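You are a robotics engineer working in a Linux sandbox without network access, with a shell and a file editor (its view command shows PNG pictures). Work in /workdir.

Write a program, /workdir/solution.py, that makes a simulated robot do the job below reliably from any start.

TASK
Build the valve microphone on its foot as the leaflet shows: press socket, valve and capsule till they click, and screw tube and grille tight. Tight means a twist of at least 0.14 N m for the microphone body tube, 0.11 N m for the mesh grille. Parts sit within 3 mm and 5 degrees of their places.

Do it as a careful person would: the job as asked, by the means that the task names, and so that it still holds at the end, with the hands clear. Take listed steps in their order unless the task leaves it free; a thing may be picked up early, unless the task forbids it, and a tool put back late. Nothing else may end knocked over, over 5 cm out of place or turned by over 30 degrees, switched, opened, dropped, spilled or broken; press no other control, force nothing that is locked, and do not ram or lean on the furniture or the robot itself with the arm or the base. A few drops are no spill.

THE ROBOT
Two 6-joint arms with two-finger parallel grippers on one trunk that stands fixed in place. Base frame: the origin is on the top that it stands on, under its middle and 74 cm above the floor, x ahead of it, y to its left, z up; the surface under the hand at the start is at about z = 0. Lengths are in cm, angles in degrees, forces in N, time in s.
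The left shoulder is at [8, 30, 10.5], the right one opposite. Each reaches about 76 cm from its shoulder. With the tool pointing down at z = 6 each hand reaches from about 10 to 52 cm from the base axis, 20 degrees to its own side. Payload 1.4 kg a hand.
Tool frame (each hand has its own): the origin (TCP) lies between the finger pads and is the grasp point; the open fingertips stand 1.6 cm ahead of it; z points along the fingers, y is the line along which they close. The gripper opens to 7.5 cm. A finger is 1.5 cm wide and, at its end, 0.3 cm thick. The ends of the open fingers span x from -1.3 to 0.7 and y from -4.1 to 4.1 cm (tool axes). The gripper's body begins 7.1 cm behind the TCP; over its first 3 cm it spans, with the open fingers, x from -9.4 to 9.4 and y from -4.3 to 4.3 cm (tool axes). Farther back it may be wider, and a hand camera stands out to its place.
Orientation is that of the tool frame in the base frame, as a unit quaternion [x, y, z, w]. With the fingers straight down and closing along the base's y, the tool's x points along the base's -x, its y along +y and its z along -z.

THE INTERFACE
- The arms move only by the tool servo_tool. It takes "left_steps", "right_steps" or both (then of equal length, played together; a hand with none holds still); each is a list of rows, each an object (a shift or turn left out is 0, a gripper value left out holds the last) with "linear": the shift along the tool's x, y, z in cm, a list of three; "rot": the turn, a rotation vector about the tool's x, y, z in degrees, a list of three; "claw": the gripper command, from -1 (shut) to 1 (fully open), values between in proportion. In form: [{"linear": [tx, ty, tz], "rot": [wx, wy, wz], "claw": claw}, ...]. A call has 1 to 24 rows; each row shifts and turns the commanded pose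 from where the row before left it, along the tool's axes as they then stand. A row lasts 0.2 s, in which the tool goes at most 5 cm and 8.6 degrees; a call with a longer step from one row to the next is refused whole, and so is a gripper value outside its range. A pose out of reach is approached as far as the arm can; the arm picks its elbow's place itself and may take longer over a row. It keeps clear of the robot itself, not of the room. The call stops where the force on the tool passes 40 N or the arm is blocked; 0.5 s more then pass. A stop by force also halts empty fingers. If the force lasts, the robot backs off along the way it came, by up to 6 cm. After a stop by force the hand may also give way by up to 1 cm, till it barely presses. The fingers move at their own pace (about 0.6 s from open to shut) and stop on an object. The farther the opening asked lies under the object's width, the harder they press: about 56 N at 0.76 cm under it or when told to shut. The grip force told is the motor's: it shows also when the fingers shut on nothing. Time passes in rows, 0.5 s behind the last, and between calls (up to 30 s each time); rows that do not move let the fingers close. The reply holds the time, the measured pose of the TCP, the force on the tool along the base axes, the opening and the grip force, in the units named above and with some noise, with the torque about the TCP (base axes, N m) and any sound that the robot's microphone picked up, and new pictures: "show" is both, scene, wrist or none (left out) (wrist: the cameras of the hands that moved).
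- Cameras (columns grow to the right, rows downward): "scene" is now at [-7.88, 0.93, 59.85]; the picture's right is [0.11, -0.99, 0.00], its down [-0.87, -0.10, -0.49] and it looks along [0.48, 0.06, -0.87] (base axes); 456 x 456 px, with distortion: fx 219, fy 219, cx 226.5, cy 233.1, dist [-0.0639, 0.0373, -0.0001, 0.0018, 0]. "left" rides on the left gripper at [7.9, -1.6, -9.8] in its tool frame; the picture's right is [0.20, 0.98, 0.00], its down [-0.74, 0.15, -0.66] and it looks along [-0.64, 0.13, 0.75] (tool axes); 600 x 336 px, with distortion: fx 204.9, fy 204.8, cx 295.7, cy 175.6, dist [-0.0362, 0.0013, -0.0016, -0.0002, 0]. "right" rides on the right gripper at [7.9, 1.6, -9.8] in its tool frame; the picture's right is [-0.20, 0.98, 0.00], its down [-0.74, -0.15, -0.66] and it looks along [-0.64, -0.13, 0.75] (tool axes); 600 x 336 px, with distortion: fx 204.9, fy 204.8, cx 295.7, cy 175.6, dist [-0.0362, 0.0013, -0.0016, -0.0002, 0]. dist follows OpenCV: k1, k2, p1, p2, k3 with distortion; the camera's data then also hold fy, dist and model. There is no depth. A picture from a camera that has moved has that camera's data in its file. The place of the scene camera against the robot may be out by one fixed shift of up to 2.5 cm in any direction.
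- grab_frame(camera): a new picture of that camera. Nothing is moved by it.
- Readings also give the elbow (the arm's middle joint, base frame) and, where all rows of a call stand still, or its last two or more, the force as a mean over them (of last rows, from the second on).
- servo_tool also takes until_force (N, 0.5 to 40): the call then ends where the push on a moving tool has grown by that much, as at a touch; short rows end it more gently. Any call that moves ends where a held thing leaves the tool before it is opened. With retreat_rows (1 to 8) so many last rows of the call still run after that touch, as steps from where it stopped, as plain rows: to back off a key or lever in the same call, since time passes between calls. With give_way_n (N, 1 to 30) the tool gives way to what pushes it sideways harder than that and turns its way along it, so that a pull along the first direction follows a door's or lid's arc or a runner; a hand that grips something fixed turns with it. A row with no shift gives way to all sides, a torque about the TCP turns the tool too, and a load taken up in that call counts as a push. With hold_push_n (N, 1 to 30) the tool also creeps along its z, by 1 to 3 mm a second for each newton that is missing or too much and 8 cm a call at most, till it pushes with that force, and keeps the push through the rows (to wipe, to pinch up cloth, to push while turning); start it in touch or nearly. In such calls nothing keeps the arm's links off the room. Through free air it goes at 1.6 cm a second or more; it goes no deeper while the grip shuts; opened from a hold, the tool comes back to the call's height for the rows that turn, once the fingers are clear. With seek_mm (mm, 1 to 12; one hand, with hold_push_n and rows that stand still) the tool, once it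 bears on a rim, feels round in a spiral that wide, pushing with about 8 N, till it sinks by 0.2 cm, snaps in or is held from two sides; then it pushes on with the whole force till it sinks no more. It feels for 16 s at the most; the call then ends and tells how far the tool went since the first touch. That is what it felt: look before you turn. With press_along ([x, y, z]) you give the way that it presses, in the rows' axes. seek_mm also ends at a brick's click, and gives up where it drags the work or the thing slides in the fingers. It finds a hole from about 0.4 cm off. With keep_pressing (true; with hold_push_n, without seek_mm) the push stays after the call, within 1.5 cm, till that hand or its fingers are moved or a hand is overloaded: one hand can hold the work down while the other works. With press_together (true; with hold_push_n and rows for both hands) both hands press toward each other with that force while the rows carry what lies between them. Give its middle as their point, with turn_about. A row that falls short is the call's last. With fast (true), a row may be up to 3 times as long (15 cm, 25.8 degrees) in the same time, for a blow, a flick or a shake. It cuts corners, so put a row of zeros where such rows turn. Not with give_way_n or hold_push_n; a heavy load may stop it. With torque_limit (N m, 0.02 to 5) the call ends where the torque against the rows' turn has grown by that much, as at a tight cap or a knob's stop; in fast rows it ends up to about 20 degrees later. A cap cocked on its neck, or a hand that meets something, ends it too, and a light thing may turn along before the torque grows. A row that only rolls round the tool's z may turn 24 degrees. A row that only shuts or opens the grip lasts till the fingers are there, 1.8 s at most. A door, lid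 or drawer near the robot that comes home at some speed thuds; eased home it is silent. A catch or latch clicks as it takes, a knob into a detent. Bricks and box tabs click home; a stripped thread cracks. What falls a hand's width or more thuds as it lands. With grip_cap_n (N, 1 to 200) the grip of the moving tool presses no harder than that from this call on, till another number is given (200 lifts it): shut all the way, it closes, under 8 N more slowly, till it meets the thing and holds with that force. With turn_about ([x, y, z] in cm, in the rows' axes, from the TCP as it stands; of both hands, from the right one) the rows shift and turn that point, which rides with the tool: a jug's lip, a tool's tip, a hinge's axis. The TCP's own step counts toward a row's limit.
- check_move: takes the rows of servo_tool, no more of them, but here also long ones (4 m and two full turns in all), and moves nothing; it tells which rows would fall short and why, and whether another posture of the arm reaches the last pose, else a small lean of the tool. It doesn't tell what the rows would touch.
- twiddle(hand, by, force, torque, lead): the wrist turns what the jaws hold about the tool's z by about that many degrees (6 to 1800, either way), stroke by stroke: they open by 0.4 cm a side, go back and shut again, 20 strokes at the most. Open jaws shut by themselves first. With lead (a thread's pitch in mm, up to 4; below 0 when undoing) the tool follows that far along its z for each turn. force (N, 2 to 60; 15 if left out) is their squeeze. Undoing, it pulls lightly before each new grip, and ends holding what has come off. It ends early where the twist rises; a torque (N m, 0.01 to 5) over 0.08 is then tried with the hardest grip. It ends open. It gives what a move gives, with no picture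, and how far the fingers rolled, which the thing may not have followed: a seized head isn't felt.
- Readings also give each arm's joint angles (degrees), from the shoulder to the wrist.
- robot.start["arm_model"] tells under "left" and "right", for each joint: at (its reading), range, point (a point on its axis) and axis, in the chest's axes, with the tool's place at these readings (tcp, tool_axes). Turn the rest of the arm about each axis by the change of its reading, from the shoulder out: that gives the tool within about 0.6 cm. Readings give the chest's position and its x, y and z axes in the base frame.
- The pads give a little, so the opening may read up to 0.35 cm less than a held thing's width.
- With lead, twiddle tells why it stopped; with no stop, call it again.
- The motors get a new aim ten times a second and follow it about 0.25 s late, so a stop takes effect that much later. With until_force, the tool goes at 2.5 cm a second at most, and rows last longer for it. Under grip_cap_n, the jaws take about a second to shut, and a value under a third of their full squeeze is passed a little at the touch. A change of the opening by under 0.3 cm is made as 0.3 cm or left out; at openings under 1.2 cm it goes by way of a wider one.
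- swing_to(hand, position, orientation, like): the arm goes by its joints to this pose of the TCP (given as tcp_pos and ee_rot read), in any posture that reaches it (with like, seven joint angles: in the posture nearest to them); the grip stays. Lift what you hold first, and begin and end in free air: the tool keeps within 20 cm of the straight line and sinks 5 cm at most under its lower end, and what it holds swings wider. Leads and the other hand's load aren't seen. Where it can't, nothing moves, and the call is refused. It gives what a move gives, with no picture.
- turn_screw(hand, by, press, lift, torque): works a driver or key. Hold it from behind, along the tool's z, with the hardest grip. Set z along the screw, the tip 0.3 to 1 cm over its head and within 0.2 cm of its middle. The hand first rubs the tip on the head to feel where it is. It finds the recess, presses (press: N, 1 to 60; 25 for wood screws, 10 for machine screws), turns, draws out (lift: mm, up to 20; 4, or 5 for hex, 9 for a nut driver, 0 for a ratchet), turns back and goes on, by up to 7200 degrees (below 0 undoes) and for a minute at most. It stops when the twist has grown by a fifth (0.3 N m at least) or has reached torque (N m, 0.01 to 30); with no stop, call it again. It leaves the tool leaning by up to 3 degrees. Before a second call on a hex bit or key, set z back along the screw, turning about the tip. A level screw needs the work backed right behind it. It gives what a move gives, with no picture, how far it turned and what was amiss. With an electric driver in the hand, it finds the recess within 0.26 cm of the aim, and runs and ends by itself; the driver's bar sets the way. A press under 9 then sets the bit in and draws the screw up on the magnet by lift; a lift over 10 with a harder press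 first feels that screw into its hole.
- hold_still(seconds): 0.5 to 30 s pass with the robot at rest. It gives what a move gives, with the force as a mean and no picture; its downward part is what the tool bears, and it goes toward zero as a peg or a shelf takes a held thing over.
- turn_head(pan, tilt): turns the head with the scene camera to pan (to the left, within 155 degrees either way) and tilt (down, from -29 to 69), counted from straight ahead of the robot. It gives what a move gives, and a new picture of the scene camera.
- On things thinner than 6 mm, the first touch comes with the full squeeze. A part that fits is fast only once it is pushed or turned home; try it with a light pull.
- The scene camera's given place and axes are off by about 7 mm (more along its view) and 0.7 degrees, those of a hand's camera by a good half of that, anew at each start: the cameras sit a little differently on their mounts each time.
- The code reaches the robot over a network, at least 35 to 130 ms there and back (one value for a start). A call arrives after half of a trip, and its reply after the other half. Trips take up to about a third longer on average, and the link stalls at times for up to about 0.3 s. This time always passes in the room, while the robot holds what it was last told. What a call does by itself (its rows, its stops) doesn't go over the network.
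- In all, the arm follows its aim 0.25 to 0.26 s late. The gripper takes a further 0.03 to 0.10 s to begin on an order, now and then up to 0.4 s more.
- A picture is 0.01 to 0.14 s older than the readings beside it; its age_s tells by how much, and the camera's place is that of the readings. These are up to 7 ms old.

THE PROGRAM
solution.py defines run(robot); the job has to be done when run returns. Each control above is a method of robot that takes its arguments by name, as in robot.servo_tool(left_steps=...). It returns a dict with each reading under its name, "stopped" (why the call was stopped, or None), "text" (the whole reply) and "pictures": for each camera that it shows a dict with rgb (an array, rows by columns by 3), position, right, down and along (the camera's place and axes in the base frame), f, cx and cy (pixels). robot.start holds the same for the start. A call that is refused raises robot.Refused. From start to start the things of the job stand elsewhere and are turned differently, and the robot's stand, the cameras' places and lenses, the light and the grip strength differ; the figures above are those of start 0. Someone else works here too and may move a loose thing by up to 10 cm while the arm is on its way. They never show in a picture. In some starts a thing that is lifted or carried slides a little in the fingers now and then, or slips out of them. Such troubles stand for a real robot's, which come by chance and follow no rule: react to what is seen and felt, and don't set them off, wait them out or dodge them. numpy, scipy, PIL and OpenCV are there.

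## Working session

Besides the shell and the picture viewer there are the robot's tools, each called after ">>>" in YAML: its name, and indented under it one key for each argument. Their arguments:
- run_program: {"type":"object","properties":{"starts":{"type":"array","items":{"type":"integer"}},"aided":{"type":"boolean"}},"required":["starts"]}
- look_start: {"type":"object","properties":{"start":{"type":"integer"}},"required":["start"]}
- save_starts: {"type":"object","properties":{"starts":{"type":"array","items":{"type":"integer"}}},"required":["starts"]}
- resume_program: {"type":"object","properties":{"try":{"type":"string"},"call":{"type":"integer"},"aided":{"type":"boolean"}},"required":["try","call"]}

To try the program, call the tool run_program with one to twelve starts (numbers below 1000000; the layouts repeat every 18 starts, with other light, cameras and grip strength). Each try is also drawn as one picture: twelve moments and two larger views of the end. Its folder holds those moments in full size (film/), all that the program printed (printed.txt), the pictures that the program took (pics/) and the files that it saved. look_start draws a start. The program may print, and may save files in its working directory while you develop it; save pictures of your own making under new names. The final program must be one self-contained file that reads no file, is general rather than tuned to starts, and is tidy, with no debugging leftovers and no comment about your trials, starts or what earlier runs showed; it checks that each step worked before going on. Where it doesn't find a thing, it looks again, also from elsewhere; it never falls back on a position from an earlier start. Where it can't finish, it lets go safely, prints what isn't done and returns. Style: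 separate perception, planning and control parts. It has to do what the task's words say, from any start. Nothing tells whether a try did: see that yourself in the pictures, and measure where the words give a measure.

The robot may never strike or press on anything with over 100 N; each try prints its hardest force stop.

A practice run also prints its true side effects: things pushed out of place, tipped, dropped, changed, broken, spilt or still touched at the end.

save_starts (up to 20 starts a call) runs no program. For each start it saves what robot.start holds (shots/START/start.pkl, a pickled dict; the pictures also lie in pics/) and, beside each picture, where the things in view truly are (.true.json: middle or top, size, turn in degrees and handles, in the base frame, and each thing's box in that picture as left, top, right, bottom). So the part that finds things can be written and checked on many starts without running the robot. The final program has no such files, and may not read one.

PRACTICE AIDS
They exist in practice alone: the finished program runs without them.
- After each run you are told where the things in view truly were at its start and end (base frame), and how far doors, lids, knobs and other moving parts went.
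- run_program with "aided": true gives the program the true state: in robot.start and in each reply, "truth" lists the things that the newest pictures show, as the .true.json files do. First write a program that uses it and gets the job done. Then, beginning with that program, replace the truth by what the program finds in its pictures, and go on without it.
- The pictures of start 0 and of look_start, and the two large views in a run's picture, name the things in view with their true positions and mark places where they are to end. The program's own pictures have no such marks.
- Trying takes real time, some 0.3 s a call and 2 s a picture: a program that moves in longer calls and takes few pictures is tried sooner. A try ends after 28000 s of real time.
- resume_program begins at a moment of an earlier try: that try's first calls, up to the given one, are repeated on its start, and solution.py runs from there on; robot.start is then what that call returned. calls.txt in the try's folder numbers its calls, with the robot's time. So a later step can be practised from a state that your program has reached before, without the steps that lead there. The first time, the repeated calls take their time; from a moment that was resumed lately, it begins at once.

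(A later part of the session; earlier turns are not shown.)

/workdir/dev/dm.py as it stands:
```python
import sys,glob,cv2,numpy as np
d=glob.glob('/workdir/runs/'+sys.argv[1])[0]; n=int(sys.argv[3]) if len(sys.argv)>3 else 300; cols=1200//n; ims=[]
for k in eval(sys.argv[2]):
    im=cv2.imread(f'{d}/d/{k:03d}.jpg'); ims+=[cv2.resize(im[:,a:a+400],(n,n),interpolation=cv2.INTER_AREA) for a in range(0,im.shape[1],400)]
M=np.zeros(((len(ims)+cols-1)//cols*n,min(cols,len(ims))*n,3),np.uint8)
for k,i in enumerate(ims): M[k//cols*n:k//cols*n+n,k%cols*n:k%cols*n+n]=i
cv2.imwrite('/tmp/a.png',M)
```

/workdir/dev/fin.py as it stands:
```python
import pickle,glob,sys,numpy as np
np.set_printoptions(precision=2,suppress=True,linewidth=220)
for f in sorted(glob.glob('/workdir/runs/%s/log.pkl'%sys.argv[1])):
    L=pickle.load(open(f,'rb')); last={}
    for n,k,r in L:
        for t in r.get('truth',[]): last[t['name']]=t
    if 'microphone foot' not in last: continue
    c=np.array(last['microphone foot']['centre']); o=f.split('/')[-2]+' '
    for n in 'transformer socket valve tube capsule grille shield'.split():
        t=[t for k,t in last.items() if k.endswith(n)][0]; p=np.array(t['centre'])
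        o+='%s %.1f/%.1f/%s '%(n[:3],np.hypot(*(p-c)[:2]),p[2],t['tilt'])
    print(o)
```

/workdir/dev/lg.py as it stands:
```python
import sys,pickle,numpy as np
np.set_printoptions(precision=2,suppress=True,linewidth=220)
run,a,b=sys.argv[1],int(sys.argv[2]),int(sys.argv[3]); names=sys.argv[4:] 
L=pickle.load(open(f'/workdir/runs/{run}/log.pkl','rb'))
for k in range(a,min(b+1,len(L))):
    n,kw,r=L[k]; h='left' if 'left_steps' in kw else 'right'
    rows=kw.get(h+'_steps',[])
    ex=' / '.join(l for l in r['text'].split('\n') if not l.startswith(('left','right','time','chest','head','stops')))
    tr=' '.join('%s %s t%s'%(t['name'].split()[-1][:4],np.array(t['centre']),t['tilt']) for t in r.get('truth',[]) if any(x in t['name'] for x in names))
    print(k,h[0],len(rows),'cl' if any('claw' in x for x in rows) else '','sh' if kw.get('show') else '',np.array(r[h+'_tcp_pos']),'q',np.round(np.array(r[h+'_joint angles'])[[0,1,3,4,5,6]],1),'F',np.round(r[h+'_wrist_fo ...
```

```bash
cd /workdir/dev; export OMP_NUM_THREADS=1; python fin.py '034_*'; grep -n "grille" ../runs/034_start81/steps.txt | cut -c1-210 | sed -n 2,45p
```

```text
034_start73 tra 0.0/5.7/0 soc 0.0/7.3/1 val 0.1/10.2/1 tub 0.0/9.5/0 cap 0.0/14.9/0 gri 0.0/16.2/0 shi 0.1/17.6/0 
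034_start74 tra 0.1/5.7/0 soc 0.0/7.3/0 val 0.0/10.2/0 tub 0.0/9.5/0 cap 0.0/14.9/0 gri 0.0/16.2/0 shi 0.1/17.6/0 
034_start75 tra 0.1/5.7/0 soc 0.1/7.3/0 val 0.1/10.2/0 tub 0.0/9.5/0 cap 0.0/14.9/0 gri 0.0/16.2/0 shi 0.0/17.6/0 
034_start78 tra 0.0/5.7/0 soc 0.0/7.3/0 val 0.0/10.2/0 tub 0.0/9.5/0 cap 0.0/14.9/0 gri 0.0/16.2/0 shi 0.0/17.6/0 
034_start81 tra 0.0/5.7/0 soc 0.0/7.3/0 val 0.0/10.2/0 tub 0.0/9.5/0 cap 0.0/14.9/0 gri 18.4/3.4/91 shi 28.8/2.8/0 
034_start82 tra 0.0/5.7/0 soc 0.0/7.3/0 val 0.0/10.2/0 tub 0.0/9.5/0 cap 0.0/14.9/0 gri 0.0/16.2/0 shi 0.1/17.6/0 
034_start85 tra 0.0/5.7/0 soc 0.0/7.3/0 val 0.0/10.2/0 tub 0.0/9.5/0 cap 0.0/14.9/0 gri 0.0/16.2/0 shi 0.0/17.6/0 
034_start86 tra 0.1/5.7/0 soc 0.1/7.3/0 val 0.1/10.2/0 tub 0.0/9.5/0 cap 0.0/14.9/0 gri 0.0/16.2/0 shi 0.1/17.6/0 
034_start88 tra 0.0/5.7/0 soc 0.0/7.3/1 val 0.0/10.2/1 tub 0.0/9.5/0 cap 8.6/2.2/180 gri 30.4/3.5/0 shi 24.1/3.9/0 
034_start89 tra 0.0/5.7/0 soc 0.0/7.3/0 val 0.0/10.2/0 tub 0.0/9.5/0 cap 0.0/14.9/0 gri 0.0/16.2/0 shi 0.1/17.6/0 
267: 607 1111.1 > take grille
268: 607 1111.1 > close_in grille left score -0.4 pitch 32 open 6.66
276: 624 1141.2 > carry grille
277: 625 1145.3 TROUBLE grille the left arm was stopped in row 10 (left hand): the held thing left the tool; the commanded pose is now the measured one
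278: 627 1147.7 > find grille
282: 634 1171.8 > take grille
283: 634 1171.8 > close_in grille right score -0.5 pitch 72 open 6.66
291: 656 1207.2 > carry grille
293: 658 1215.7 > insert grille
294: 658 1215.7 > watch grille
296: 661 1227.4 > line_up grille
304: 780 1401.2 TROUBLE grille the grille cannot be lined up
305: 780 1401.2 > insert grille
306: 780 1401.2 > watch grille
308: 780 1401.2 > line_up grille
316: 899 1573.7 TROUBLE grille the grille cannot be lined up
317: 899 1573.7 > insert grille
318: 899 1573.7 > watch grille
320: 899 1573.7 > line_up grille
328:1018 1746.8 TROUBLE grille the grille cannot be lined up
329:1018 1746.8 > insert grille
330:1018 1746.8 > watch grille
332:1018 1746.8 > line_up grille
340:1125 1900.8 TROUBLE grille the right arm was stopped in row 2 (right hand): the arm was blocked; the commanded pose is now the measured one
341:1125 1900.8 > lay_down grille
342:1125 1900.8 > carry grille
346:1142 1934.7 > let_go grille
350:1145 1939.6 > take grille
351:1145 1939.6 > close_in grille right score -0.5 pitch 80 open 6.66
359:1170 1970.0 > carry grille
360:1170 1970.0 TROUBLE grille the grille cannot be put down as it is held
361:1170 1970.0 > lay_down grille
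362:1170 1970.0 > carry grille
366:1181 1987.8 > let_go grille
370:1184 1992.3 > take grille
371:1184 1992.3 > close_in grille right score -0.2 pitch 56 open 6.66
379:1208 2025.2 > carry grille
381:1211 2036.2 > carry grille
383:1213 2043.7 > carry grille
385:1215 2050.1 > carry grille
387:1217 2053.1 > insert grille
388:1217 2053.1 > watch grille
390:1221 2068.3 > line_up grille
398:1324 2225.0 TROUBLE grille the grille cannot be lined up
```

```bash
cd /workdir/dev; awk '/> take capsule/{on=1} on{print}' ../runs/034_start88/steps.txt | cut -c1-210 | head -60
```

```text
 468  806.2 > take capsule
 468  806.2 > close_in capsule left score -0.6 pitch 32 open 5.26
 476  834.2   look 66 l foa .99/.79|cap .85/.59 cap err [-0.   -0.01  0.  ] tilt 1/0 1s
 477  835.7   look 67 l foa .99/.79|cap .83/.59 cap err [ 0.01 -0.01 -0.  ] tilt 0/0 0s
 479  838.4   look 68 l foa .98/.80|cap .86/.61 cap err [ 0.   -0.03 -0.  ] tilt 0/0 0s
 483  842.8   look 69 l foa .99/.80|cap .82/.59 cap err [-0.01 -0.03  0.  ] tilt 0/0 0s
 483  842.8 < close_in  err [-0.01 -0.03  0.  ] tilt 0/0 on foot [17.53 -1.15  0.39] cpu 2
 486  847.3   look 70 l foa .99/.80|cap* .90/.58 cap err [ 0.06 -0.04  0.02] tilt 0/0 0s
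 486  847.3 < take  err [ 0.06 -0.04  0.02] tilt 0/0 on foot [17.43  1.38  0.39] cpu 2
 486  847.3 > carry capsule
 489  857.2 < carry  err [ 0.01 -0.03  0.07] tilt 0/1 on foot [ 0.02 14.84  0.28] cpu 0
 489  857.2 > insert capsule
 489  857.2 > watch capsule
 490  863.0 < watch  err [ 0.06 -0.04  0.01] tilt 0/1 on foot [ 0.04 14.88  0.21] cpu 1
 490  863.0 > line_up capsule
 491  863.8   look 71 lr foo .90/.57|foa .93/.77|gri .60/.59|cap* -.72/.57 cap err [-0.01 -0.   -0.03] tilt 1/1 1s
 494  868.5   look 72 lr foo .90/.57|foa .94/.78|gri .60/.58|cap* -.54/.56 cap err [ 0.03 -0.05 -0.71] tilt 24/1 2s
 507  890.1   look 73 lr foo .80/.54|foa .98/.77|gri .53/.58|cap* .07/.38 cap err [0.06 0.08 0.01] tilt 24/24 1s
 510  896.4   look 74 lr foo .88/.57|foa .92/.78|gri .57/.57|cap* -.62/.56 cap err [ 0.01 -0.   -0.7 ] tilt 26/1 1s
 526  923.4   look 75 lr foo .86/.55|foa .97/.78|gri .53/.58|cap* .19/.34 cap err [ 0.01  0.09 -0.01] tilt 26/26 1s
 529  929.6   look 76 lr foo .90/.57|foa .94/.78|gri .58/.59|cap* -.60/.57 cap err [0.02 0.04 0.05] tilt 1/1 1s
 529  929.6 < line_up  err [0.02 0.04 0.05] tilt 1/1 on foot [ 0.05 13.82  0.68] cpu 8
 531  933.3   bear 0.38 3N [ 0.08 12.79  0.44] 
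 533  935.3   look 77 lr foo .90/.56|foa .93/.77|gri .60/.59|cap* -.71/.54 cap err [-0.2   0.4  -1.19] tilt 11/1 1s CHANGED capsule [-0.21  0.31 -1.11] err [-0.2   0.4  -1.19] tilt 11/1
 533  935.3 TROUBLE capsule the capsule has not gone in
 533  935.3 > insert capsule
 533  935.3 > watch capsule
 533  935.3 < watch  err [-0.2   0.4  -1.19] tilt 11/1 on foot [ 0.24 11.69 10.64] cpu 0
 533  935.3 > line_up capsule
 534  937.6   look 78 lr foo .90/.56|foa .92/.77|gri .59/.58|cap* .71/.29 cap err [-0.2   0.39 -1.18] tilt 10/1 1s
 548  960.8   look 79 lr foo .93/.56|foa .91/.79|gri .60/.59|cap* -.19/.24 cap err [-0.38  0.58 -3.2 ] tilt 3/11 2s CHANGED capsule [-0.04 -0.01 -2.2 ] err [-0.38  0.58 -3.2 ] tilt 3/11
 558  976.3   look 80 lr foo .90/.58|foa .92/.78|gri .58/.58|cap* -.70/.18 cap err [-0.18  0.37 -5.59] tilt 3/8 2s CHANGED capsule [ 0.06 -0.11 -2.39] err [-0.18  0.37 -5.59] tilt 3/8
 560  980.7   look 81 lr foo .88/.55|foa .90/.79|gri .54/.58|cap* -.74/.15 cap err [-0.01 -0.15 -8.31] tilt 1/4 2s CHANGED capsule [ 0.01 -0.1  -2.63] err [-0.01 -0.15 -8.31] tilt 1/4
 574 1002.6   look 82 lr foo .86/.56|foa .91/.78|gri .52/.57|cap* -.63/.17 cap err [  0.13  -0.57 -10.79] tilt 2/3 2s CHANGED capsule [ 0.15 -0.31 -2.47] err [  0.13  -0.57 -10.79] tilt 2/3
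 574 1002.6 TROUBLE capsule the left hand cannot reach
 574 1002.6 > lay_down capsule
 574 1002.6 > carry capsule
 578 1022.0 < carry  err [  0.01  -0.37 -10.69] tilt 1/4 on foot [12.82  2.82  0.88] cpu 0
 579 1022.8   look 83 l foa .93/.79|gri .69/.60|cap* -1.00/.01 cap err [  0.03  -0.23 -10.72] tilt 1/4 0s
 584 1028.8   look 84 l foa .96/.78|gri .68/.62|cap* -1.00/.02 cap err [ -0.14  -0.07 -10.74] tilt 1/5 0s
 588 1033.9 > let_go capsule
 590 1035.7   look 85 l foa .93/.77|gri .57/.63|cap -.95/.04 cap err [0.01 0.04 0.02] tilt 180/180 1s CHANGED capsule [-1.2   3.94  0.01] err [0.01 0.04 0.02] tilt 180/180
 590 1035.7 TROUBLE capsule the capsule is not where it was
 590 1035.7 TROUBLE capsule no hand can take it to its place
 590 1035.7 TROUBLE capsule no hand can take it to its place
 590 1035.7 TROUBLE capsule no hand can take it to its place
 590 1035.7 TROUBLE capsule no hand can take it to its place
 590 1035.7 TROUBLE capsule no hand can take it to its place
 590 1035.7 TROUBLE capsule no hand can take it to its place
 590 1035.7 TROUBLE capsule no hand can take it to its place
 590 1035.7 TROUBLE capsule no hand can take it to its place
 590 1035.7 TROUBLE capsule no hand can take it to its place
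 590 1035.7 TROUBLE capsule no hand can take it to its place
 590 1035.7 TROUBLE capsule no hand can take it to its place
 590 1035.7 TROUBLE capsule no hand can take it to its place
 590 1035.7 TROUBLE capsule no hand can take it to its place
 590 1035.7 TROUBLE capsule no hand can take it to its place
 590 1035.7 TROUBLE capsule no hand can take it to its place
 590 1035.7 TROUBLE capsule no hand can take it to its place
 590 1035.7 TROUBLE capsule no hand can take it to its place
```

```bash
cd /workdir/dev; sed -n 140,322p src/e_scene.py
```

```text
            return []
        return [self.foot.T @ pose(Z * height) for height in sorted({part.fit.seat, part.fit.rest, min(part.fit.mouths)})]

    def on_foot(self, part):
        """How the part stands to the foot: how far beside its axis, how high and how tilted."""
        T = inv(self.foot.T) @ part.T
        return Standing(norm(T[:2, 3]), T[2, 3], angle_between(T[:3, 2], Z))

    def fix(self, part):
        """Notes that the part is home on the foot."""
        part.put(pose(Z * part.fit.seat), self.foot, np.array([0.04, 0.04, 0.08, 0.3, 0.3, 0]), np.zeros(6))
        part.done = True

    def find_board(self, shot):
        camera = Guess(camera_pose(shot.picture), np.diag([0.05, 0.05, 1.6, 0.7, 0.7, 0.05]))
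        view = self._view(shot, camera)
        xs, ys = np.arange(0, 60, 0.5), np.arange(-55, 65, 0.5)
        ground = np.stack([*np.meshgrid(xs, ys, indexing="ij"), np.full((len(xs), len(ys)), BOARD_TOP)], -1)
        hue = blueness(view.colours(view.project(ground)))
        hidden = np.any([thing.hides(ground.reshape(-1, 3), view.eye) for thing in view.blockers], axis=0)
        seen = view.shows(ground) & ~hidden.reshape(hue.shape)
        votes = np.tanh(14 * (hue - np.percentile(hue[seen], 90) + 0.13)) * seen
        tried = []
        for yaw in range(-16, 17, 2):
            patch = np.stack([*np.mgrid[-20:20.1:0.5, -38:38.1:0.5]], -1) @ rot([0, 0, yaw])[:2, :2]
            sums = cv2.filter2D(votes, -1, (np.abs(patch) < FELT_HALF[:2]).all(-1).astype(float),
                                borderType=cv2.BORDER_CONSTANT)
            tried.append((sums.max(), yaw, ground.reshape(-1, 3)[sums.argmax()] * [1, 1, 0]))
        score, yaw, middle = max(tried, key=lambda entry: entry[0])
        felt = Felt(Guess(pose(middle, rot([0, 0, yaw])), np.diag([2.0, 2, 0, 0, 0, 3])))
        support = adjust([(view, felt, view.blockers)], (14, 8, 4, 2))[felt][0]
        self.board, self.head_error = felt.guess.T, camera.spread @ camera.steps
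        return support > 0.25

    def calibrate(self, shots):
        """Learns where each hand's camera sits from its fingers, then each arm's errors from the felt's outline."""
        for hand in self.hands:
            own = [shot for shot in shots if shot.hand is hand]
            self._find_mount(hand, own)
            hand.arm.covariance[12:18, 12:18] += np.diag([1.6, 1.6, 0, 0, 0, 0.9]) ** 2
            for shot in own:
                self.locate(shot)
        shifts = [hand.arm.forward(hand.arm.home) - hand.motors.forward(hand.arm.home) for hand in self.hands]
        self.origin = np.mean(shifts, axis=0)[:3, 3] * [1, 1, 0]

    @staticmethod
    def _find_mount(hand, shots):
        spread = np.kron(np.eye(2), hand.mount[:3, :3]) @ np.diag([0.25, 0.25, 0.5, 0.25, 0.25, 0.25])
        tried = []
        for start in ((0, 0, 0), (0, 0, 1.5), (0, 0, -1.5), (0, 1.5, 0), (0, -1.5, 0), (1.5, 0, 0), (-1.5, 0, 0)):
            mount = Guess(hand.mount, spread)
            mount.move_to(np.r_[start, 0, 0, 0])
            sightings = [(View(shot.picture, mount), Fingers(Guess(pose()), shot.stances[hand][1]), []) for shot in shots]
            tried.append((sum(suit for suit, _ in adjust(sightings, (14, 8, 4, 2)).values()), mount.T))
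        hand.mount = max(tried, key=lambda entry: entry[0])[1]

    def _view(self, shot, camera):
        """The view of a shot, with the robot's own parts as what may hide things."""
        view = View(shot.picture, camera)
        view.blockers = []
        for hand, (posture, width) in shot.stances.items():
            view.blockers += [Fingers(camera.parent, width)] if hand is shot.hand else bulk_of(hand.arm, posture, width)
        return view

    def view(self, shot, drift=0.1):
        """The view of a shot as the arm's errors, or the head's, are known now. The joints may have drifted since."""
        hand = shot.hand
        if hand is None:
            camera = nudged(camera_pose(shot.picture), self.head_error)
            return self._view(shot, Guess(camera, np.diag([3, 3, 3, 3, 3, 3]) * drift))
        posture = shot.stances[hand][0]
        root = root_of(hand.arm.covariance + np.diag(np.r_[[drift] * 6, [0] * 12, [drift / 5] * 3, [0] * 3]) ** 2)
        tool = Guess(hand.arm.forward(posture), hand.arm.error_twists(posture) @ root)
        tool.root = root
        return self._view(shot, Guess(hand.mount, FIXED, tool))

    def landmarks(self):
        return [Felt(Guess(self.board)), Item(RING, Guess(self.board @ pose(RING_PLACE)))]

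    def locate(self, shot):
        """Learns the arm's errors from the felt's outline alone, starting from several guesses."""
        tried, rng = [], np.random.default_rng(0)
        for attempt in range(8):
            view, felt = self.view(shot), Felt(Guess(self.board))
            tool = view.guess.parent
            doubt = np.sqrt(np.trace(tool.covariance[3:, 3:]))
            tool.move_to(rng.normal(size=len(tool.steps)) * (attempt > 0))
            suit, amount = adjust([(view, felt, view.blockers)], (40, 25, 14, 8, 4, 2) if doubt > 1.5 else (14, 8, 4, 2))[felt]
            tried.append((suit * amount - tool.steps @ tool.steps, tool))
            if suit > 0.5 and amount > 100:
                break
        score, tool = max(tried, key=lambda entry: entry[0])
        if score > 25:
            self._learn(shot.hand.arm, tool)
        return score

    @staticmethod
    def _learn(arm, tool):
        arm.set_errors(arm.errors + tool.root @ tool.steps)
        arm.covariance = tool.root @ tool.doubt @ tool.root.T

    def _fit(self, shots, reaches):
        """Fits cameras and known parts to shots of one moment. Gives the views, and each part's item and support."""
        views, items = [self.view(shot) for shot in shots], {}
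        guesses = {hand: Guess(hand.arm.forward(posture), np.diag([0.2, 0.2, 0.2, 0.6, 0.6, 0.6]))
                   for hand, (posture, _) in shots[0].stances.items()}
        guesses.update({shot.hand: view.guess.parent for shot, view in zip(shots, views)})
        guesses[None] = None
        for part in self.parts.values():
            if part.known:
                guesses[part] = Guess(part.local, root_of(part.covariance + part.unrest), guesses[part.bearer])
                items[part] = Item(part.solid, guesses[part], part.squash)
        things = self.landmarks() + list(items.values())
        support = adjust([(view, item, view.blockers + things[2:]) for view in views for item in things], reaches)
        self.canvases = [Canvas(view, self) for view in views]
        for canvas in self.canvases:
            for name, item in zip(["ring"] + [part.name for part in items], things[1:]):
                canvas.add(name, item)
        return views, items, {part: support[item][0] for part, item in items.items()}

    def canvas_of(self, shot):
        self._fit([shot], (4, 2))
        return self.canvases[0]

    def seek(self, canvases):
        """Searches the canvases for the lost parts. A doubtful find is kept as the place to look at more closely."""
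        for part in self.lost():
            find = Search(self, part, canvases).at_rest(self.board[:3, 3], 60)
            if find and find.sure:
                part.found(find)
                for canvas in canvases:
                    canvas.add(part.name, Item(part.solid, Guess(part.T)))
                self._orient(part, canvases)
            elif part.last_seen is None:
                part.last_seen = (find.local if find else self.board)[:3, 3]

    @staticmethod
    def _orient(part, canvases):
        """Adds up what the canvases tell of the valve's way round. Turns it if they speak against it, and says so."""
        if part.name != "valve" or not part.known or part.held or part.done:
            return False
        part.sense = min(part.sense + sum(dome_odds(canvas, part.T) for canvas in canvases), 12)
        if part.sense > -1:
            return False
        part.sense = -part.sense
        part.put(part.local @ VALVE_REVERSED, None, np.array([0.3, 0.3, 0.1, 2, 2, 3]))
        return True

    def _check(self, part, item, edges, closely):
        """Checks that a part is where it was fitted, and searches for it if in doubt. Tells whether it has changed."""
        search = Search(self, part, self.canvases, item.guess.parent.T if part.held else pose())
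        here = search.judge(item.guess.local if part.held else item.guess.T, None, edges)
        steady = here.likely and not (part.held and edges < 0.8 * part.edges)
        if here.share < 0.3 or (steady and not closely):
            return False
        find = search.in_hand(part.local) if part.held else search.at_rest(item.middle, 3 if here.likely else 13)
        lead = 2.0 if part.held and len(self.canvases) == 1 else 0.6
        if find and (find.sure or (part.held and not find.refuted)) and find.score > 1.05 * here.score + lead:
            part.found(find)
            return True
        if here.refuted and not (part.held and part.fit.grip):
            part.lose()
            return True
        return False

    def look(self, shots, closely=None):
        """Corrects the arms' errors and the parts' poses by shots of one moment. Returns the parts that have moved."""
        (views, items, support), changed = self._fit(shots, (8, 4, 2, 2)), []
        for part in (self.parts[name] for name in LARGEST_FIRST):
            if not part.known or part.done or (part.held and part.bearer is not shots[0].hand):
                continue
            large = any(part.solid.radius * view.focal[0] > 6.5 * norm(part.middle - view.eye) for view in views)
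            before = part.T
            if large and self._check(part, items[part], support[part], part is closely):
                if not part.known or norm(apply(part.T - before, [0 * Z, Z * part.solid.length])).max() > 1.2:
                    changed.append(part)
                views, items, support = self._fit(shots, (8, 4, 2, 2))
        if shots[0].hand:
            for shot, view in zip(shots, views):
                self._learn(shot.hand.arm, view.guess.parent)
            for part, item in items.items():
                part.local, part.covariance, part.edges = item.guess.local, item.guess.covariance, support[part]
        return changed + [part for part in items if self._orient(part, self.canvases)]
```

```bash
cd /workdir/dev; cat src/e_find.py; python dm.py 034_start88 "[70,71,72,73,77,78]" 300
```

```text
# ======================================================================================================
# Perception: searching for a part
# ======================================================================================================

TILTS = np.array([along(0 * Z, axis) for axis in [Z, -Z] + [heading(angle) for angle in range(0, 360, 15)]])
IN_HAND = np.array([0.2, 0.03, 0.2, 0.5, 4, 0.5])
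ON_FOOT = np.array([0.2, 0.2, 0.3, 4, 4, 0])
PLACES_TRIED = 6


def is_lying(T):
    return bool(abs(T[2, 2]) < 0.6)


class Find(collections.namedtuple("Find", "score colour edges share local doubt")):
    """A pose for a part: how well colours and edges bear it out, and how much of it is in sight."""

    @property
    def sure(self):
        return self.share > 0.2 and self.edges > 0.27 and self.colour > (0.4 if self.edges < 0.42 else 0.1)

    @property
    def likely(self):
        return self.sure or (self.colour > 0.1 and self.edges > 0.35) or (self.colour > 0.6 and self.edges > 0.22)

    @property
    def refuted(self):
        return self.share > 0.3 and (self.edges < 0.14 or (self.colour < -0.05 and self.edges < 0.38))


def best_of(finds):
    return max(finds, key=lambda find: (find.sure, find.score), default=None)


class Search:
    """Looks for one part in some canvases: first by colour over many poses, then by the edges of the best few."""

    def __init__(self, scene, part, canvases, frame=np.eye(4)):
        self.scene, self.part, self.solid, self.canvases, self.frame = scene, part, part.solid, canvases, frame
        self.half = Z * self.solid.length / 2
        self.extent = max(self.solid.radius, self.half[2]) + 0.5
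        self.rng = np.random.default_rng(0)

    def weigh(self, poses, fineness):
        spacing = np.sqrt(self.solid.radius * self.solid.length) / fineness
        poses = self.frame @ poses @ self.part.squash
        return np.array([canvas.weigh(self.part.name, poses, spacing) for canvas in self.canvases])

    def judge(self, local, doubt, edges):
        each = self.weigh(local[None], 6)[..., 0]
        total, share = Weights(*each.sum(0)), (each[:, 2] / each[:, 3].clip(1e-9)).max()
        colour = 0.5 if self.part.held and self.solid.inside else total.evidence / max(total.most, 1e-9)
        T = self.frame @ local
        unusual = 0.5 * (T[2, 2] < -0.6) + 0.2 * (is_lying(T) and self.part.name not in ("tube", "valve"))
        sight = np.sqrt(total.seen / (2 * self.solid.radius * self.solid.length))
        return Find((3 * colour + 10 * (edges - 0.25) - unusual) * sight, colour, edges, share, local, doubt)

    def fit(self, local, doubt):
        guess = Guess(local, self.part.spread(local, doubt), Guess(self.frame))
        item = Item(self.solid, guess, self.part.squash)
        sightings = [(canvas.view, item, canvas.blockers(self.part.name)) for canvas in self.canvases]
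        edges = adjust(sightings, (6, 3, 2, 2))[item][0]
        find = self.judge(guess.local, doubt, edges)
        return find._replace(score=find.score - 0.02 * guess.steps @ guess.steps)

    def _with_twins(self, finds):
        """The best find, after the long parts have also been tried a little farther along and the other way round."""
        best = best_of(finds)
        if best and self.part.name in ("tube", "valve"):
            twins = [best.local @ pose(Z * shift) for shift in (-0.6, 0.6)]
            if not self.part.held:
                twins += [best.local @ pose(Z * (self.solid.length + shift), rot(180 * X)) for shift in (-0.6, 0, 0.6)]
            best = best_of([best] + [self.fit(twin, best.doubt) for twin in twins])
        return best

    def in_hand(self, local):
        """The best pose between the fingers for a part that may have slid there, most likely downward."""
        down, spread = -self.frame[2, :3] * [1, 0, 1], self.part.spread(local, np.ones(6))
        twists = self.rng.normal(size=(300, 6)) * [0.6, 0, 0.7, 0, 10, 0] @ spread.T
        poses = np.array([nudged(local, twist) for twist in twists])
        ranked = poses[np.argsort(-self.weigh(poses, 4).sum(0)[0])[[0, 1, 4]]]
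        slid = [shifted(local, down * slide) for slide in np.arange(0, 2.1, 0.5)]
        return self._with_twins([self.fit(start, IN_HAND) for start in [*slid, *ranked]])

    def at_rest(self, around, within):
        """The best resting pose within so much of a place, or None."""
        spots, finds = self._spots(around, within), []
        if len(spots):
            poses = self._resting(spots)
            scores = np.where(self._free(poses), self.weigh(poses, 1.8).sum(0)[0], -np.inf)
            for share, candidates in self._candidates(poses, scores):
                if share < 0.6 and any(find.sure for find in finds):
                    break
                finds += [self.fit(T, self._doubt(T)) for T in map(self._polished, candidates)]
        best = self._with_twins(finds)
        return best_of([self.fit(T, ON_FOOT) for T in self.scene.places_on_foot(self.part)] + [best] * bool(best))

    def _spots(self, around, within):
        """The few patches of places whose colour in the canvases speaks most for the part."""
        step = min(self.solid.radius / 2.5, 1.2)
        spots = around * [1, 1, 0] + np.mgrid[-within:within:step, -within:within:step, :1].reshape(3, -1).T
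        spots = spots[self.scene.on_table(spots) & (norm((spots - around)[:, :2]) < within)]
        on_board = apply(inv(self.scene.board), spots) + Z
        spots = spots[(LEAFLET.distance(on_board) > 0) & (BESIDE_BOARD.distance(on_board) > -3)]
        votes = []
        for height in (min(self.solid.radius, self.half[2]), self.half[2]):
            points = spots + Z * (self.scene.ground(spots, self.part) + height)[:, None]
            votes.append(sum(canvas.evidence(self.part.name, points, self.solid.colours)[0]
                             * np.minimum(30 / norm(points - canvas.view.eye), 2) for canvas in self.canvases))
        votes, patches = np.max(votes, axis=0), []
        spots = spots[np.argsort(-votes)[:(votes > 0).sum()]]
        while len(spots) and len(patches) < PLACES_TRIED:
            near = norm(spots - spots[0]) < self.extent
            patches.append(spots[near][:45])
            spots = spots[~near]
        return np.concatenate(patches or [spots])

    def _settled(self, poses, middles):
        """The poses with their middles over these places, let down till they rest on something."""
        rim = np.array([heading(angle) for angle in range(0, 360, 15)])
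        hull = [Z * height + rim * radius for radius, low, high in self.solid.bulk for height in (low, high)]
        poses = poses.copy()
        poses[:, :3, 3] = middles - poses[:, :3, :3] @ self.half
        points = carried(poses, np.vstack(hull + [0 * Z]))
        poses[:, 2, 3] += (self.scene.ground(points, self.part) - points[..., 2]).max(1)
        return poses

    def _resting(self, spots):
        """The ways in which the part may rest at these places: standing, lying, or leaning over the board's edge."""
        tilts = {"foot": TILTS[:1], "transformer": np.delete(TILTS, 1, 0)}.get(self.part.name, TILTS)
        poses, middles = [np.tile(tilts, (len(spots), 1, 1))], [np.repeat(spots, len(tilts), 0)]
        on_board = apply(inv(self.scene.board), spots)
        for axis, lean in itertools.product((0, 1), (10, 20)):
            near = np.abs(np.abs(on_board[:, axis]) - BOARD_HALF[axis]) < self.solid.radius
            outward = np.sign(on_board[near, axis, None]) * self.scene.board[:3, axis]
            poses.append(np.reshape([along(0 * Z, Z + way * np.tan(np.radians(lean))) for way in outward], (-1, 4, 4)))
            middles.append(spots[near])
        return self._settled(np.concatenate(poses), np.concatenate(middles))

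    def _free(self, poses):
        middles, free = carried(poses, self.half[None])[:, 0], np.ones(len(poses), bool)
        for other in self.scene.standing():
            if self.part not in (other, other.bearer):
                free &= np.all([cylinder_distance(middles, *cylinder) > 0.1 for cylinder in other.cylinders()], axis=0)
        return free

    def _candidates(self, poses, scores):
        """Place by place: its score as a share of the best, and its best poses that stand, lean or lie either way."""
        middles, axes = carried(poses, self.half[None])[:, 0], poses[:, :3, 2]
        best, up = max(scores.max(), 0), axes[:, 2]
        for _ in range(PLACES_TRIED):
            if scores.max() <= 0.15 * best:
                return
            here = norm(middles - middles[scores.argmax()]) < self.extent
            lying, good = here & (np.abs(up) < 0.6), scores > 0.4 * scores.max()
            way = axes @ axes[np.where(lying, scores, -np.inf).argmax()]
            kinds = (here & (up > 0.999), here & (up > 0.6) & (up < 0.999), here & (up < -0.6),
                     lying & (way > 0.7), lying & (way < -0.7), lying & (np.abs(way) < 0.7))
            yield scores.max() / best, [poses[kind][scores[kind].argmax()] for kind in kinds if (kind & good).any()]
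            scores = np.where(here, -np.inf, scores)

    def _polished(self, T):
        """The best of some resting poses close to this one."""
        for spread in (1.0, 0.4):
            shifts, turns = self.rng.normal(size=(2, 30, 3)) * spread * (np.arange(30)[:, None] > 0)
            poses = np.array([pose(rotation=rot(turn * Z * 7 * is_lying(T))) @ T for turn in turns])
            poses = self._settled(poses, apply(T, self.half) + shifts * min(self.solid.radius / 4, 0.6))
            T = poses[self.weigh(poses, 3).sum(0)[0].argmax()]
        return T

    def _doubt(self, T):
        """How far a resting pose may be off, along and about the scene's axes."""
        rim = apply(T, self.half) + (self.solid.radius + 0.3) * np.array([X, Y, -X, -Y])
        flat = np.ptp(self.scene.ground(np.vstack([rim, apply(T, [0 * Z, 2 * self.half])]), self.part)) == 0
        tilt = 0.4 if flat else 6
        return np.array([0.4, 0.4, 0.04 if flat else 0.3, tilt, tilt, 8 * is_lying(T)])
```

View /tmp/a.png

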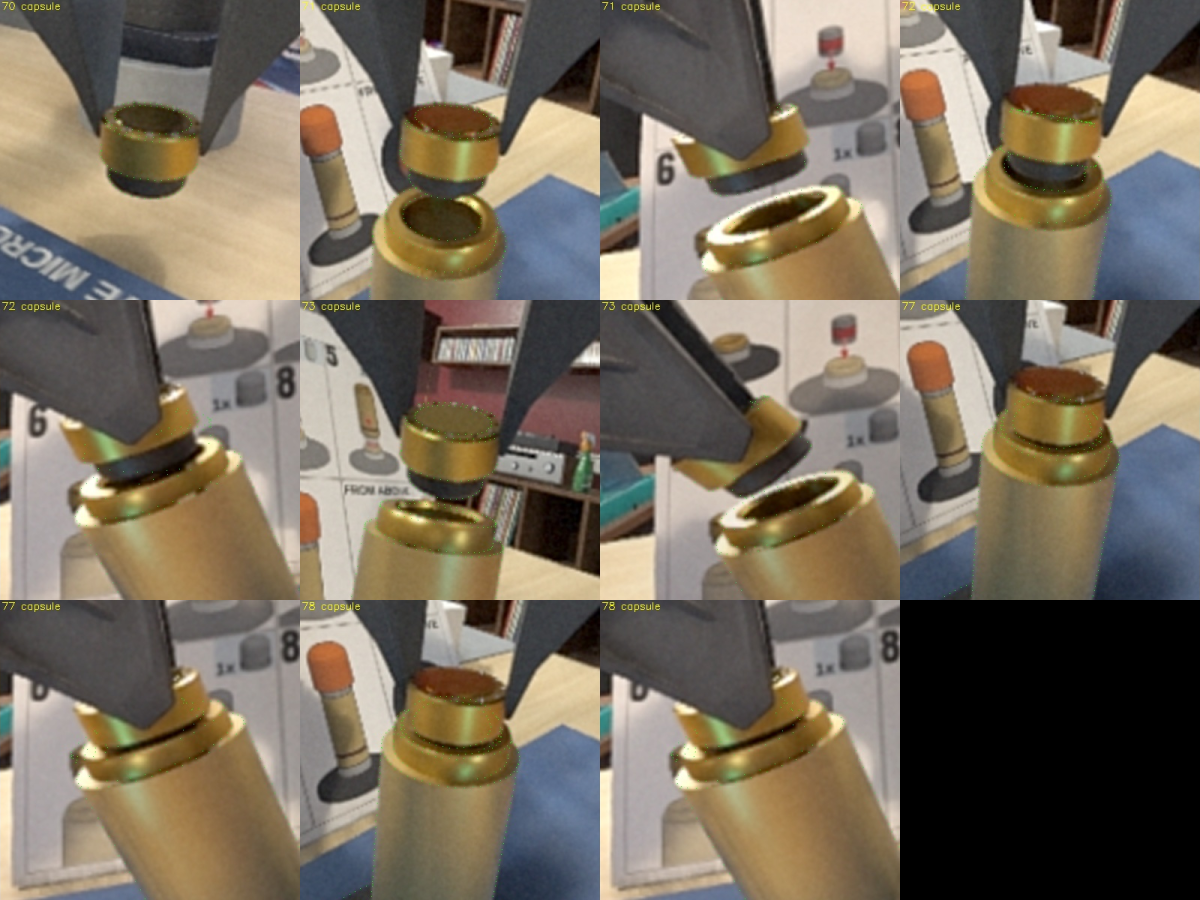

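```bash
cd /workdir/dev; sed -n 276,304p ../runs/034_start81/steps.txt | cut -c1-210; python lg.py 034_start81 657 690 grille | cut -c1-200
```

```text
 624 1141.2 > carry grille
 625 1145.3 TROUBLE grille the left arm was stopped in row 10 (left hand): the held thing left the tool; the commanded pose is now the measured one
 627 1147.7 > find grille
 632 1165.0   look 99 r  gri  0s
 634 1171.8   look 100 r  gri  0s
 634 1171.8 < find  err [-0.3   0.83  0.04] tilt 90/91 on foot [22.74  2.27 90.11] cpu 4
 634 1171.8 > take grille
 634 1171.8 > close_in grille right score -0.5 pitch 72 open 6.66
 639 1187.0   look 101 r foa .94/.62|gri .61/.31 gri err [-0.26  1.01  0.04] tilt 90/91 0s
 641 1189.2   look 102 r foa .94/.62|gri .57/.28 gri err [-0.27  1.02  0.04] tilt 90/91 0s
 644 1193.3   look 103 r foa .92/.57|gri .68/.26 gri err [-0.27  1.03  0.05] tilt 90/91 0s
 649 1198.6   look 104 r foa .87/.58|gri .77/.31 gri err [-0.25  1.03  0.06] tilt 90/91 0s
 653 1202.8 < close_in  err [-0.25  1.03  0.06] tilt 90/91 on foot [22.54  2.29 89.87] cpu 2
 656 1207.2   look 105 r foa .92/.62|gri* .82/.26 gri err [-0.21  1.01  0.06] tilt 89/91 0s
 656 1207.2 < take  err [-0.21  1.01  0.06] tilt 89/91 on foot [22.73  4.47 89.44] cpu 2
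 656 1207.2 > carry grille
 658 1215.7 < carry  err [ 0.14 -0.16  1.07] tilt 0/178 on foot [ 0.22 16.74  0.56] cpu 0
 658 1215.7 > insert grille
 658 1215.7 > watch grille
 661 1227.4 < watch  err [ 0.15 -0.2   1.18] tilt 0/178 on foot [ 0.19 16.55  0.27] cpu 1
 661 1227.4 > line_up grille
 662 1228.2   look 106 rl foo .95/.55|foa .95/.69|gri* .84/.28 gri err [ 0.1  -0.08  1.13] tilt 1/178 1s
 679 1253.5   look 107 rl foo .95/.55|foa .96/.69|gri* .79/.30 gri err [ 0.04 -0.07  1.12] tilt 2/177 0s
 696 1278.2   look 108 rl foo .94/.56|foa .95/.69|gri* .80/.30 gri err [ 0.09 -0.07  1.1 ] tilt 1/178 0s
 713 1302.8   look 109 rl foo .94/.57|foa .96/.69|gri* .77/.29 gri err [ 0.11 -0.09  1.08] tilt 1/179 0s
 730 1327.5   look 110 rl foo .94/.56|foa .95/.70|gri* .82/.30 gri err [ 0.12 -0.1   1.09] tilt 1/178 0s
 747 1352.3   look 111 rl foo .95/.56|foa .95/.71|gri* .82/.30 gri err [ 0.09 -0.07  1.07] tilt 1/178 0s
 764 1377.1   look 112 rl foo .95/.58|foa .94/.70|gri* .82/.30 gri err [ 0.17 -0.05  1.05] tilt 0/179 1s
 780 1401.2 TROUBLE grille the grille cannot be lined up
657 r 23   [35.24  7.49 31.67] q [ 48.2   2.2  83.8  27.2  71.8 -28.6] F [ 0.  1. -1.] w 4.55 34.4 gril [35.1  7.4 30.5] t159 
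658 r 10   [30.04 10.31 20.28] q [ 46.9   4.2 108.5   2.3  49.  -16.3] F [-0.  0.  2.] w 4.55 34.7 gril [29.6 10.3 19.2] t178 
659 l 24   [19.3   9.68 48.25] q [ 44.8 -24.2  63.2  63.3  75.6  12.5] F [-0.  1. -3.] w 1.4 0.1 gril [29.6 10.3 19. ] t178 
660 l 3   [17.22  8.97 49.26] q [ 49.4 -24.5  61.8  63.   75.4  13.3] F [ 2.  1. -3.] w 1.4 0.2 gril [29.6 10.3 19. ] t178 
661 l 17   [13.79  5.99 18.69] q [ 74.4 -18.6 107.6  63.3  93.   -2.2] F [ 1. -0.  1.] w 1.4 0.1 gril [29.6 10.3 18.9] t178 
662 l 1  sh [13.81  6.   18.68] q [ 74.4 -18.6 107.6  63.4  93.   -2.4] F [ 0. -1.  1.] w 1.4 0.1 gril [29.6 10.3 18.9] t178 
663 r 4   [30.02 10.21 19.52] q [ 46.7   4.5 109.8   1.2  48.4 -17.1] F [-1.  1.  3.] w 4.55 34.7 gril [29.6 10.2 18.4] t178 
664 r 3   [30.05 10.19 19.47] q [ 46.7   4.5 109.8   1.3  48.5 -17.2] F [-1.  0.  4.] w 4.55 34.8 gril [29.6 10.2 18.4] t178 
665 r 3   [30.06 10.19 19.47] q [ 46.7   4.5 109.8   1.3  48.5 -17.2] F [-1.  0.  4.] w 4.55 34.5 gril [29.6 10.2 18.4] t178 
666 r 3   [30.07 10.19 19.47] q [ 46.7   4.5 109.8   1.2  48.5 -17.2] F [-1.  0.  3.] w 4.55 34.4 gril [29.6 10.2 18.4] t178 
667 r 5   [30.09 10.16 19.45] q [ 46.7   4.5 109.8   1.3  48.5 -17.2] F [-1.  1.  4.] w 4.55 34.4 gril [29.6 10.2 18.4] t178 
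668 r 5   [30.1  10.16 19.45] q [ 46.7   4.5 109.8   1.2  48.5 -17.2] F [-2.  0.  3.] w 4.55 34.9 gril [29.7 10.2 18.4] t178 
669 r 5   [30.11 10.16 19.45] q [ 46.6   4.5 109.8   1.2  48.5 -17.3] F [-1.  1.  4.] w 4.55 34.3 gril [29.7 10.2 18.4] t178 
670 r 5   [30.12 10.16 19.46] q [ 46.6   4.5 109.8   1.2  48.5 -17.3] F [-1.  0.  4.] w 4.55 34.6 gril [29.7 10.2 18.4] t178 
671 r 5   [30.12 10.17 19.46] q [ 46.6   4.5 109.8   1.2  48.3 -18.1] F [-1. -0.  4.] w 4.55 35.1 gril [29.7 10.2 18.4] t178 
672 r 5   [30.07 10.17 19.47] q [ 46.6   4.5 109.8   1.2  47.9 -18.7] F [-0.  1.  4.] w 4.55 34.1 gril [29.6 10.2 18.4] t177 
673 r 5   [30.08 10.17 19.47] q [ 46.6   4.5 109.8   1.2  47.9 -18.7] F [-0.  0.  4.] w 4.55 34.4 gril [29.7 10.2 18.4] t177 
674 r 5   [30.09 10.17 19.47] q [ 46.6   4.6 109.9   1.2  47.9 -18.8] F [-1. -0.  3.] w 4.55 35.0 gril [29.7 10.2 18.4] t177 
675 r 5   [30.09 10.17 19.47] q [ 46.6   4.6 109.9   1.1  47.8 -18.8] F [-1.  0.  4.] w 4.55 34.4 gril [29.7 10.2 18.4] t177 
676 r 5   [30.09 10.17 19.47] q [ 46.6   4.6 109.9   1.1  47.8 -18.8] F [-1.  0.  4.] w 4.55 34.4 gril [29.7 10.2 18.4] t177 
677 r 5   [30.09 10.17 19.47] q [ 46.6   4.6 109.9   1.1  47.7 -18.9] F [-1.  0.  4.] w 4.55 34.8 gril [29.7 10.2 18.4] t177 
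678 r 5   [30.09 10.17 19.47] q [ 46.6   4.6 109.9   1.1  47.7 -19. ] F [-1. -1.  4.] w 4.55 35.0 gril [29.7 10.2 18.4] t177 
679 l 1  sh [13.76  6.07 18.54] q [ 74.5 -18.5 107.8  63.4  93.   -2.4] F [0. 0. 0.] w 1.4 0.0 gril [29.7 10.2 18.4] t177 
680 r 3   [30.13 10.23 19.52] q [ 46.3   5.3 108.5   2.7  46.8 -18.8] F [-3. -2. -1.] w 4.55 34.8 gril [29.7 10.2 18.4] t178 
681 r 3   [30.2  10.19 19.42] q [ 46.3   5.3 108.6   2.6  47.1 -18.2] F [1. 1. 4.] w 4.55 34.4 gril [29.7 10.2 18.4] t179 
682 r 3   [30.21 10.19 19.41] q [ 46.2   5.3 108.7   2.5  47.  -18.5] F [-0.  1.  4.] w 4.55 34.8 gril [29.8 10.2 18.4] t178 
683 r 3   [30.23 10.19 19.4 ] q [ 46.3   5.3 108.7   2.6  47.1 -18.6] F [-0. -0.  5.] w 4.55 34.8 gril [29.8 10.2 18.4] t178 
684 r 5   [30.22 10.19 19.39] q [ 46.3   5.3 108.7   2.6  47.  -19.1] F [-0.  1.  4.] w 4.55 34.4 gril [29.8 10.2 18.4] t178 
685 r 5   [30.21 10.18 19.4 ] q [ 46.2   5.3 108.7   2.6  46.9 -19.2] F [0. 1. 5.] w 4.55 34.7 gril [29.8 10.2 18.4] t178 
686 r 5   [30.21 10.18 19.4 ] q [ 46.2   5.3 108.7   2.6  46.8 -19.4] F [-0.  1.  4.] w 4.55 34.7 gril [29.8 10.2 18.4] t178 
687 r 5   [30.21 10.18 19.4 ] q [ 46.2   5.3 108.7   2.6  46.8 -19.5] F [ 0. -0.  5.] w 4.55 34.3 gril [29.8 10.2 18.4] t178 
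688 r 5   [30.22 10.17 19.4 ] q [ 46.2   5.3 108.7   2.6  46.8 -19.5] F [0. 1. 4.] w 4.55 35.0 gril [29.8 10.2 18.4] t178 
689 r 5   [30.23 10.17 19.4 ] q [ 46.2   5.3 108.7   2.6  46.8 -19.4] F [-0.  1.  5.] w 4.55 34.4 gril [29.8 10.2 18.4] t178 
690 r 5   [30.22 10.17 19.4 ] q [ 46.2   5.3 108.7   2.6  46.8 -19.4] F [ 0. -0.  4.] w 4.55 34.4 gril [29.8 10.2 18.4] t178 
```

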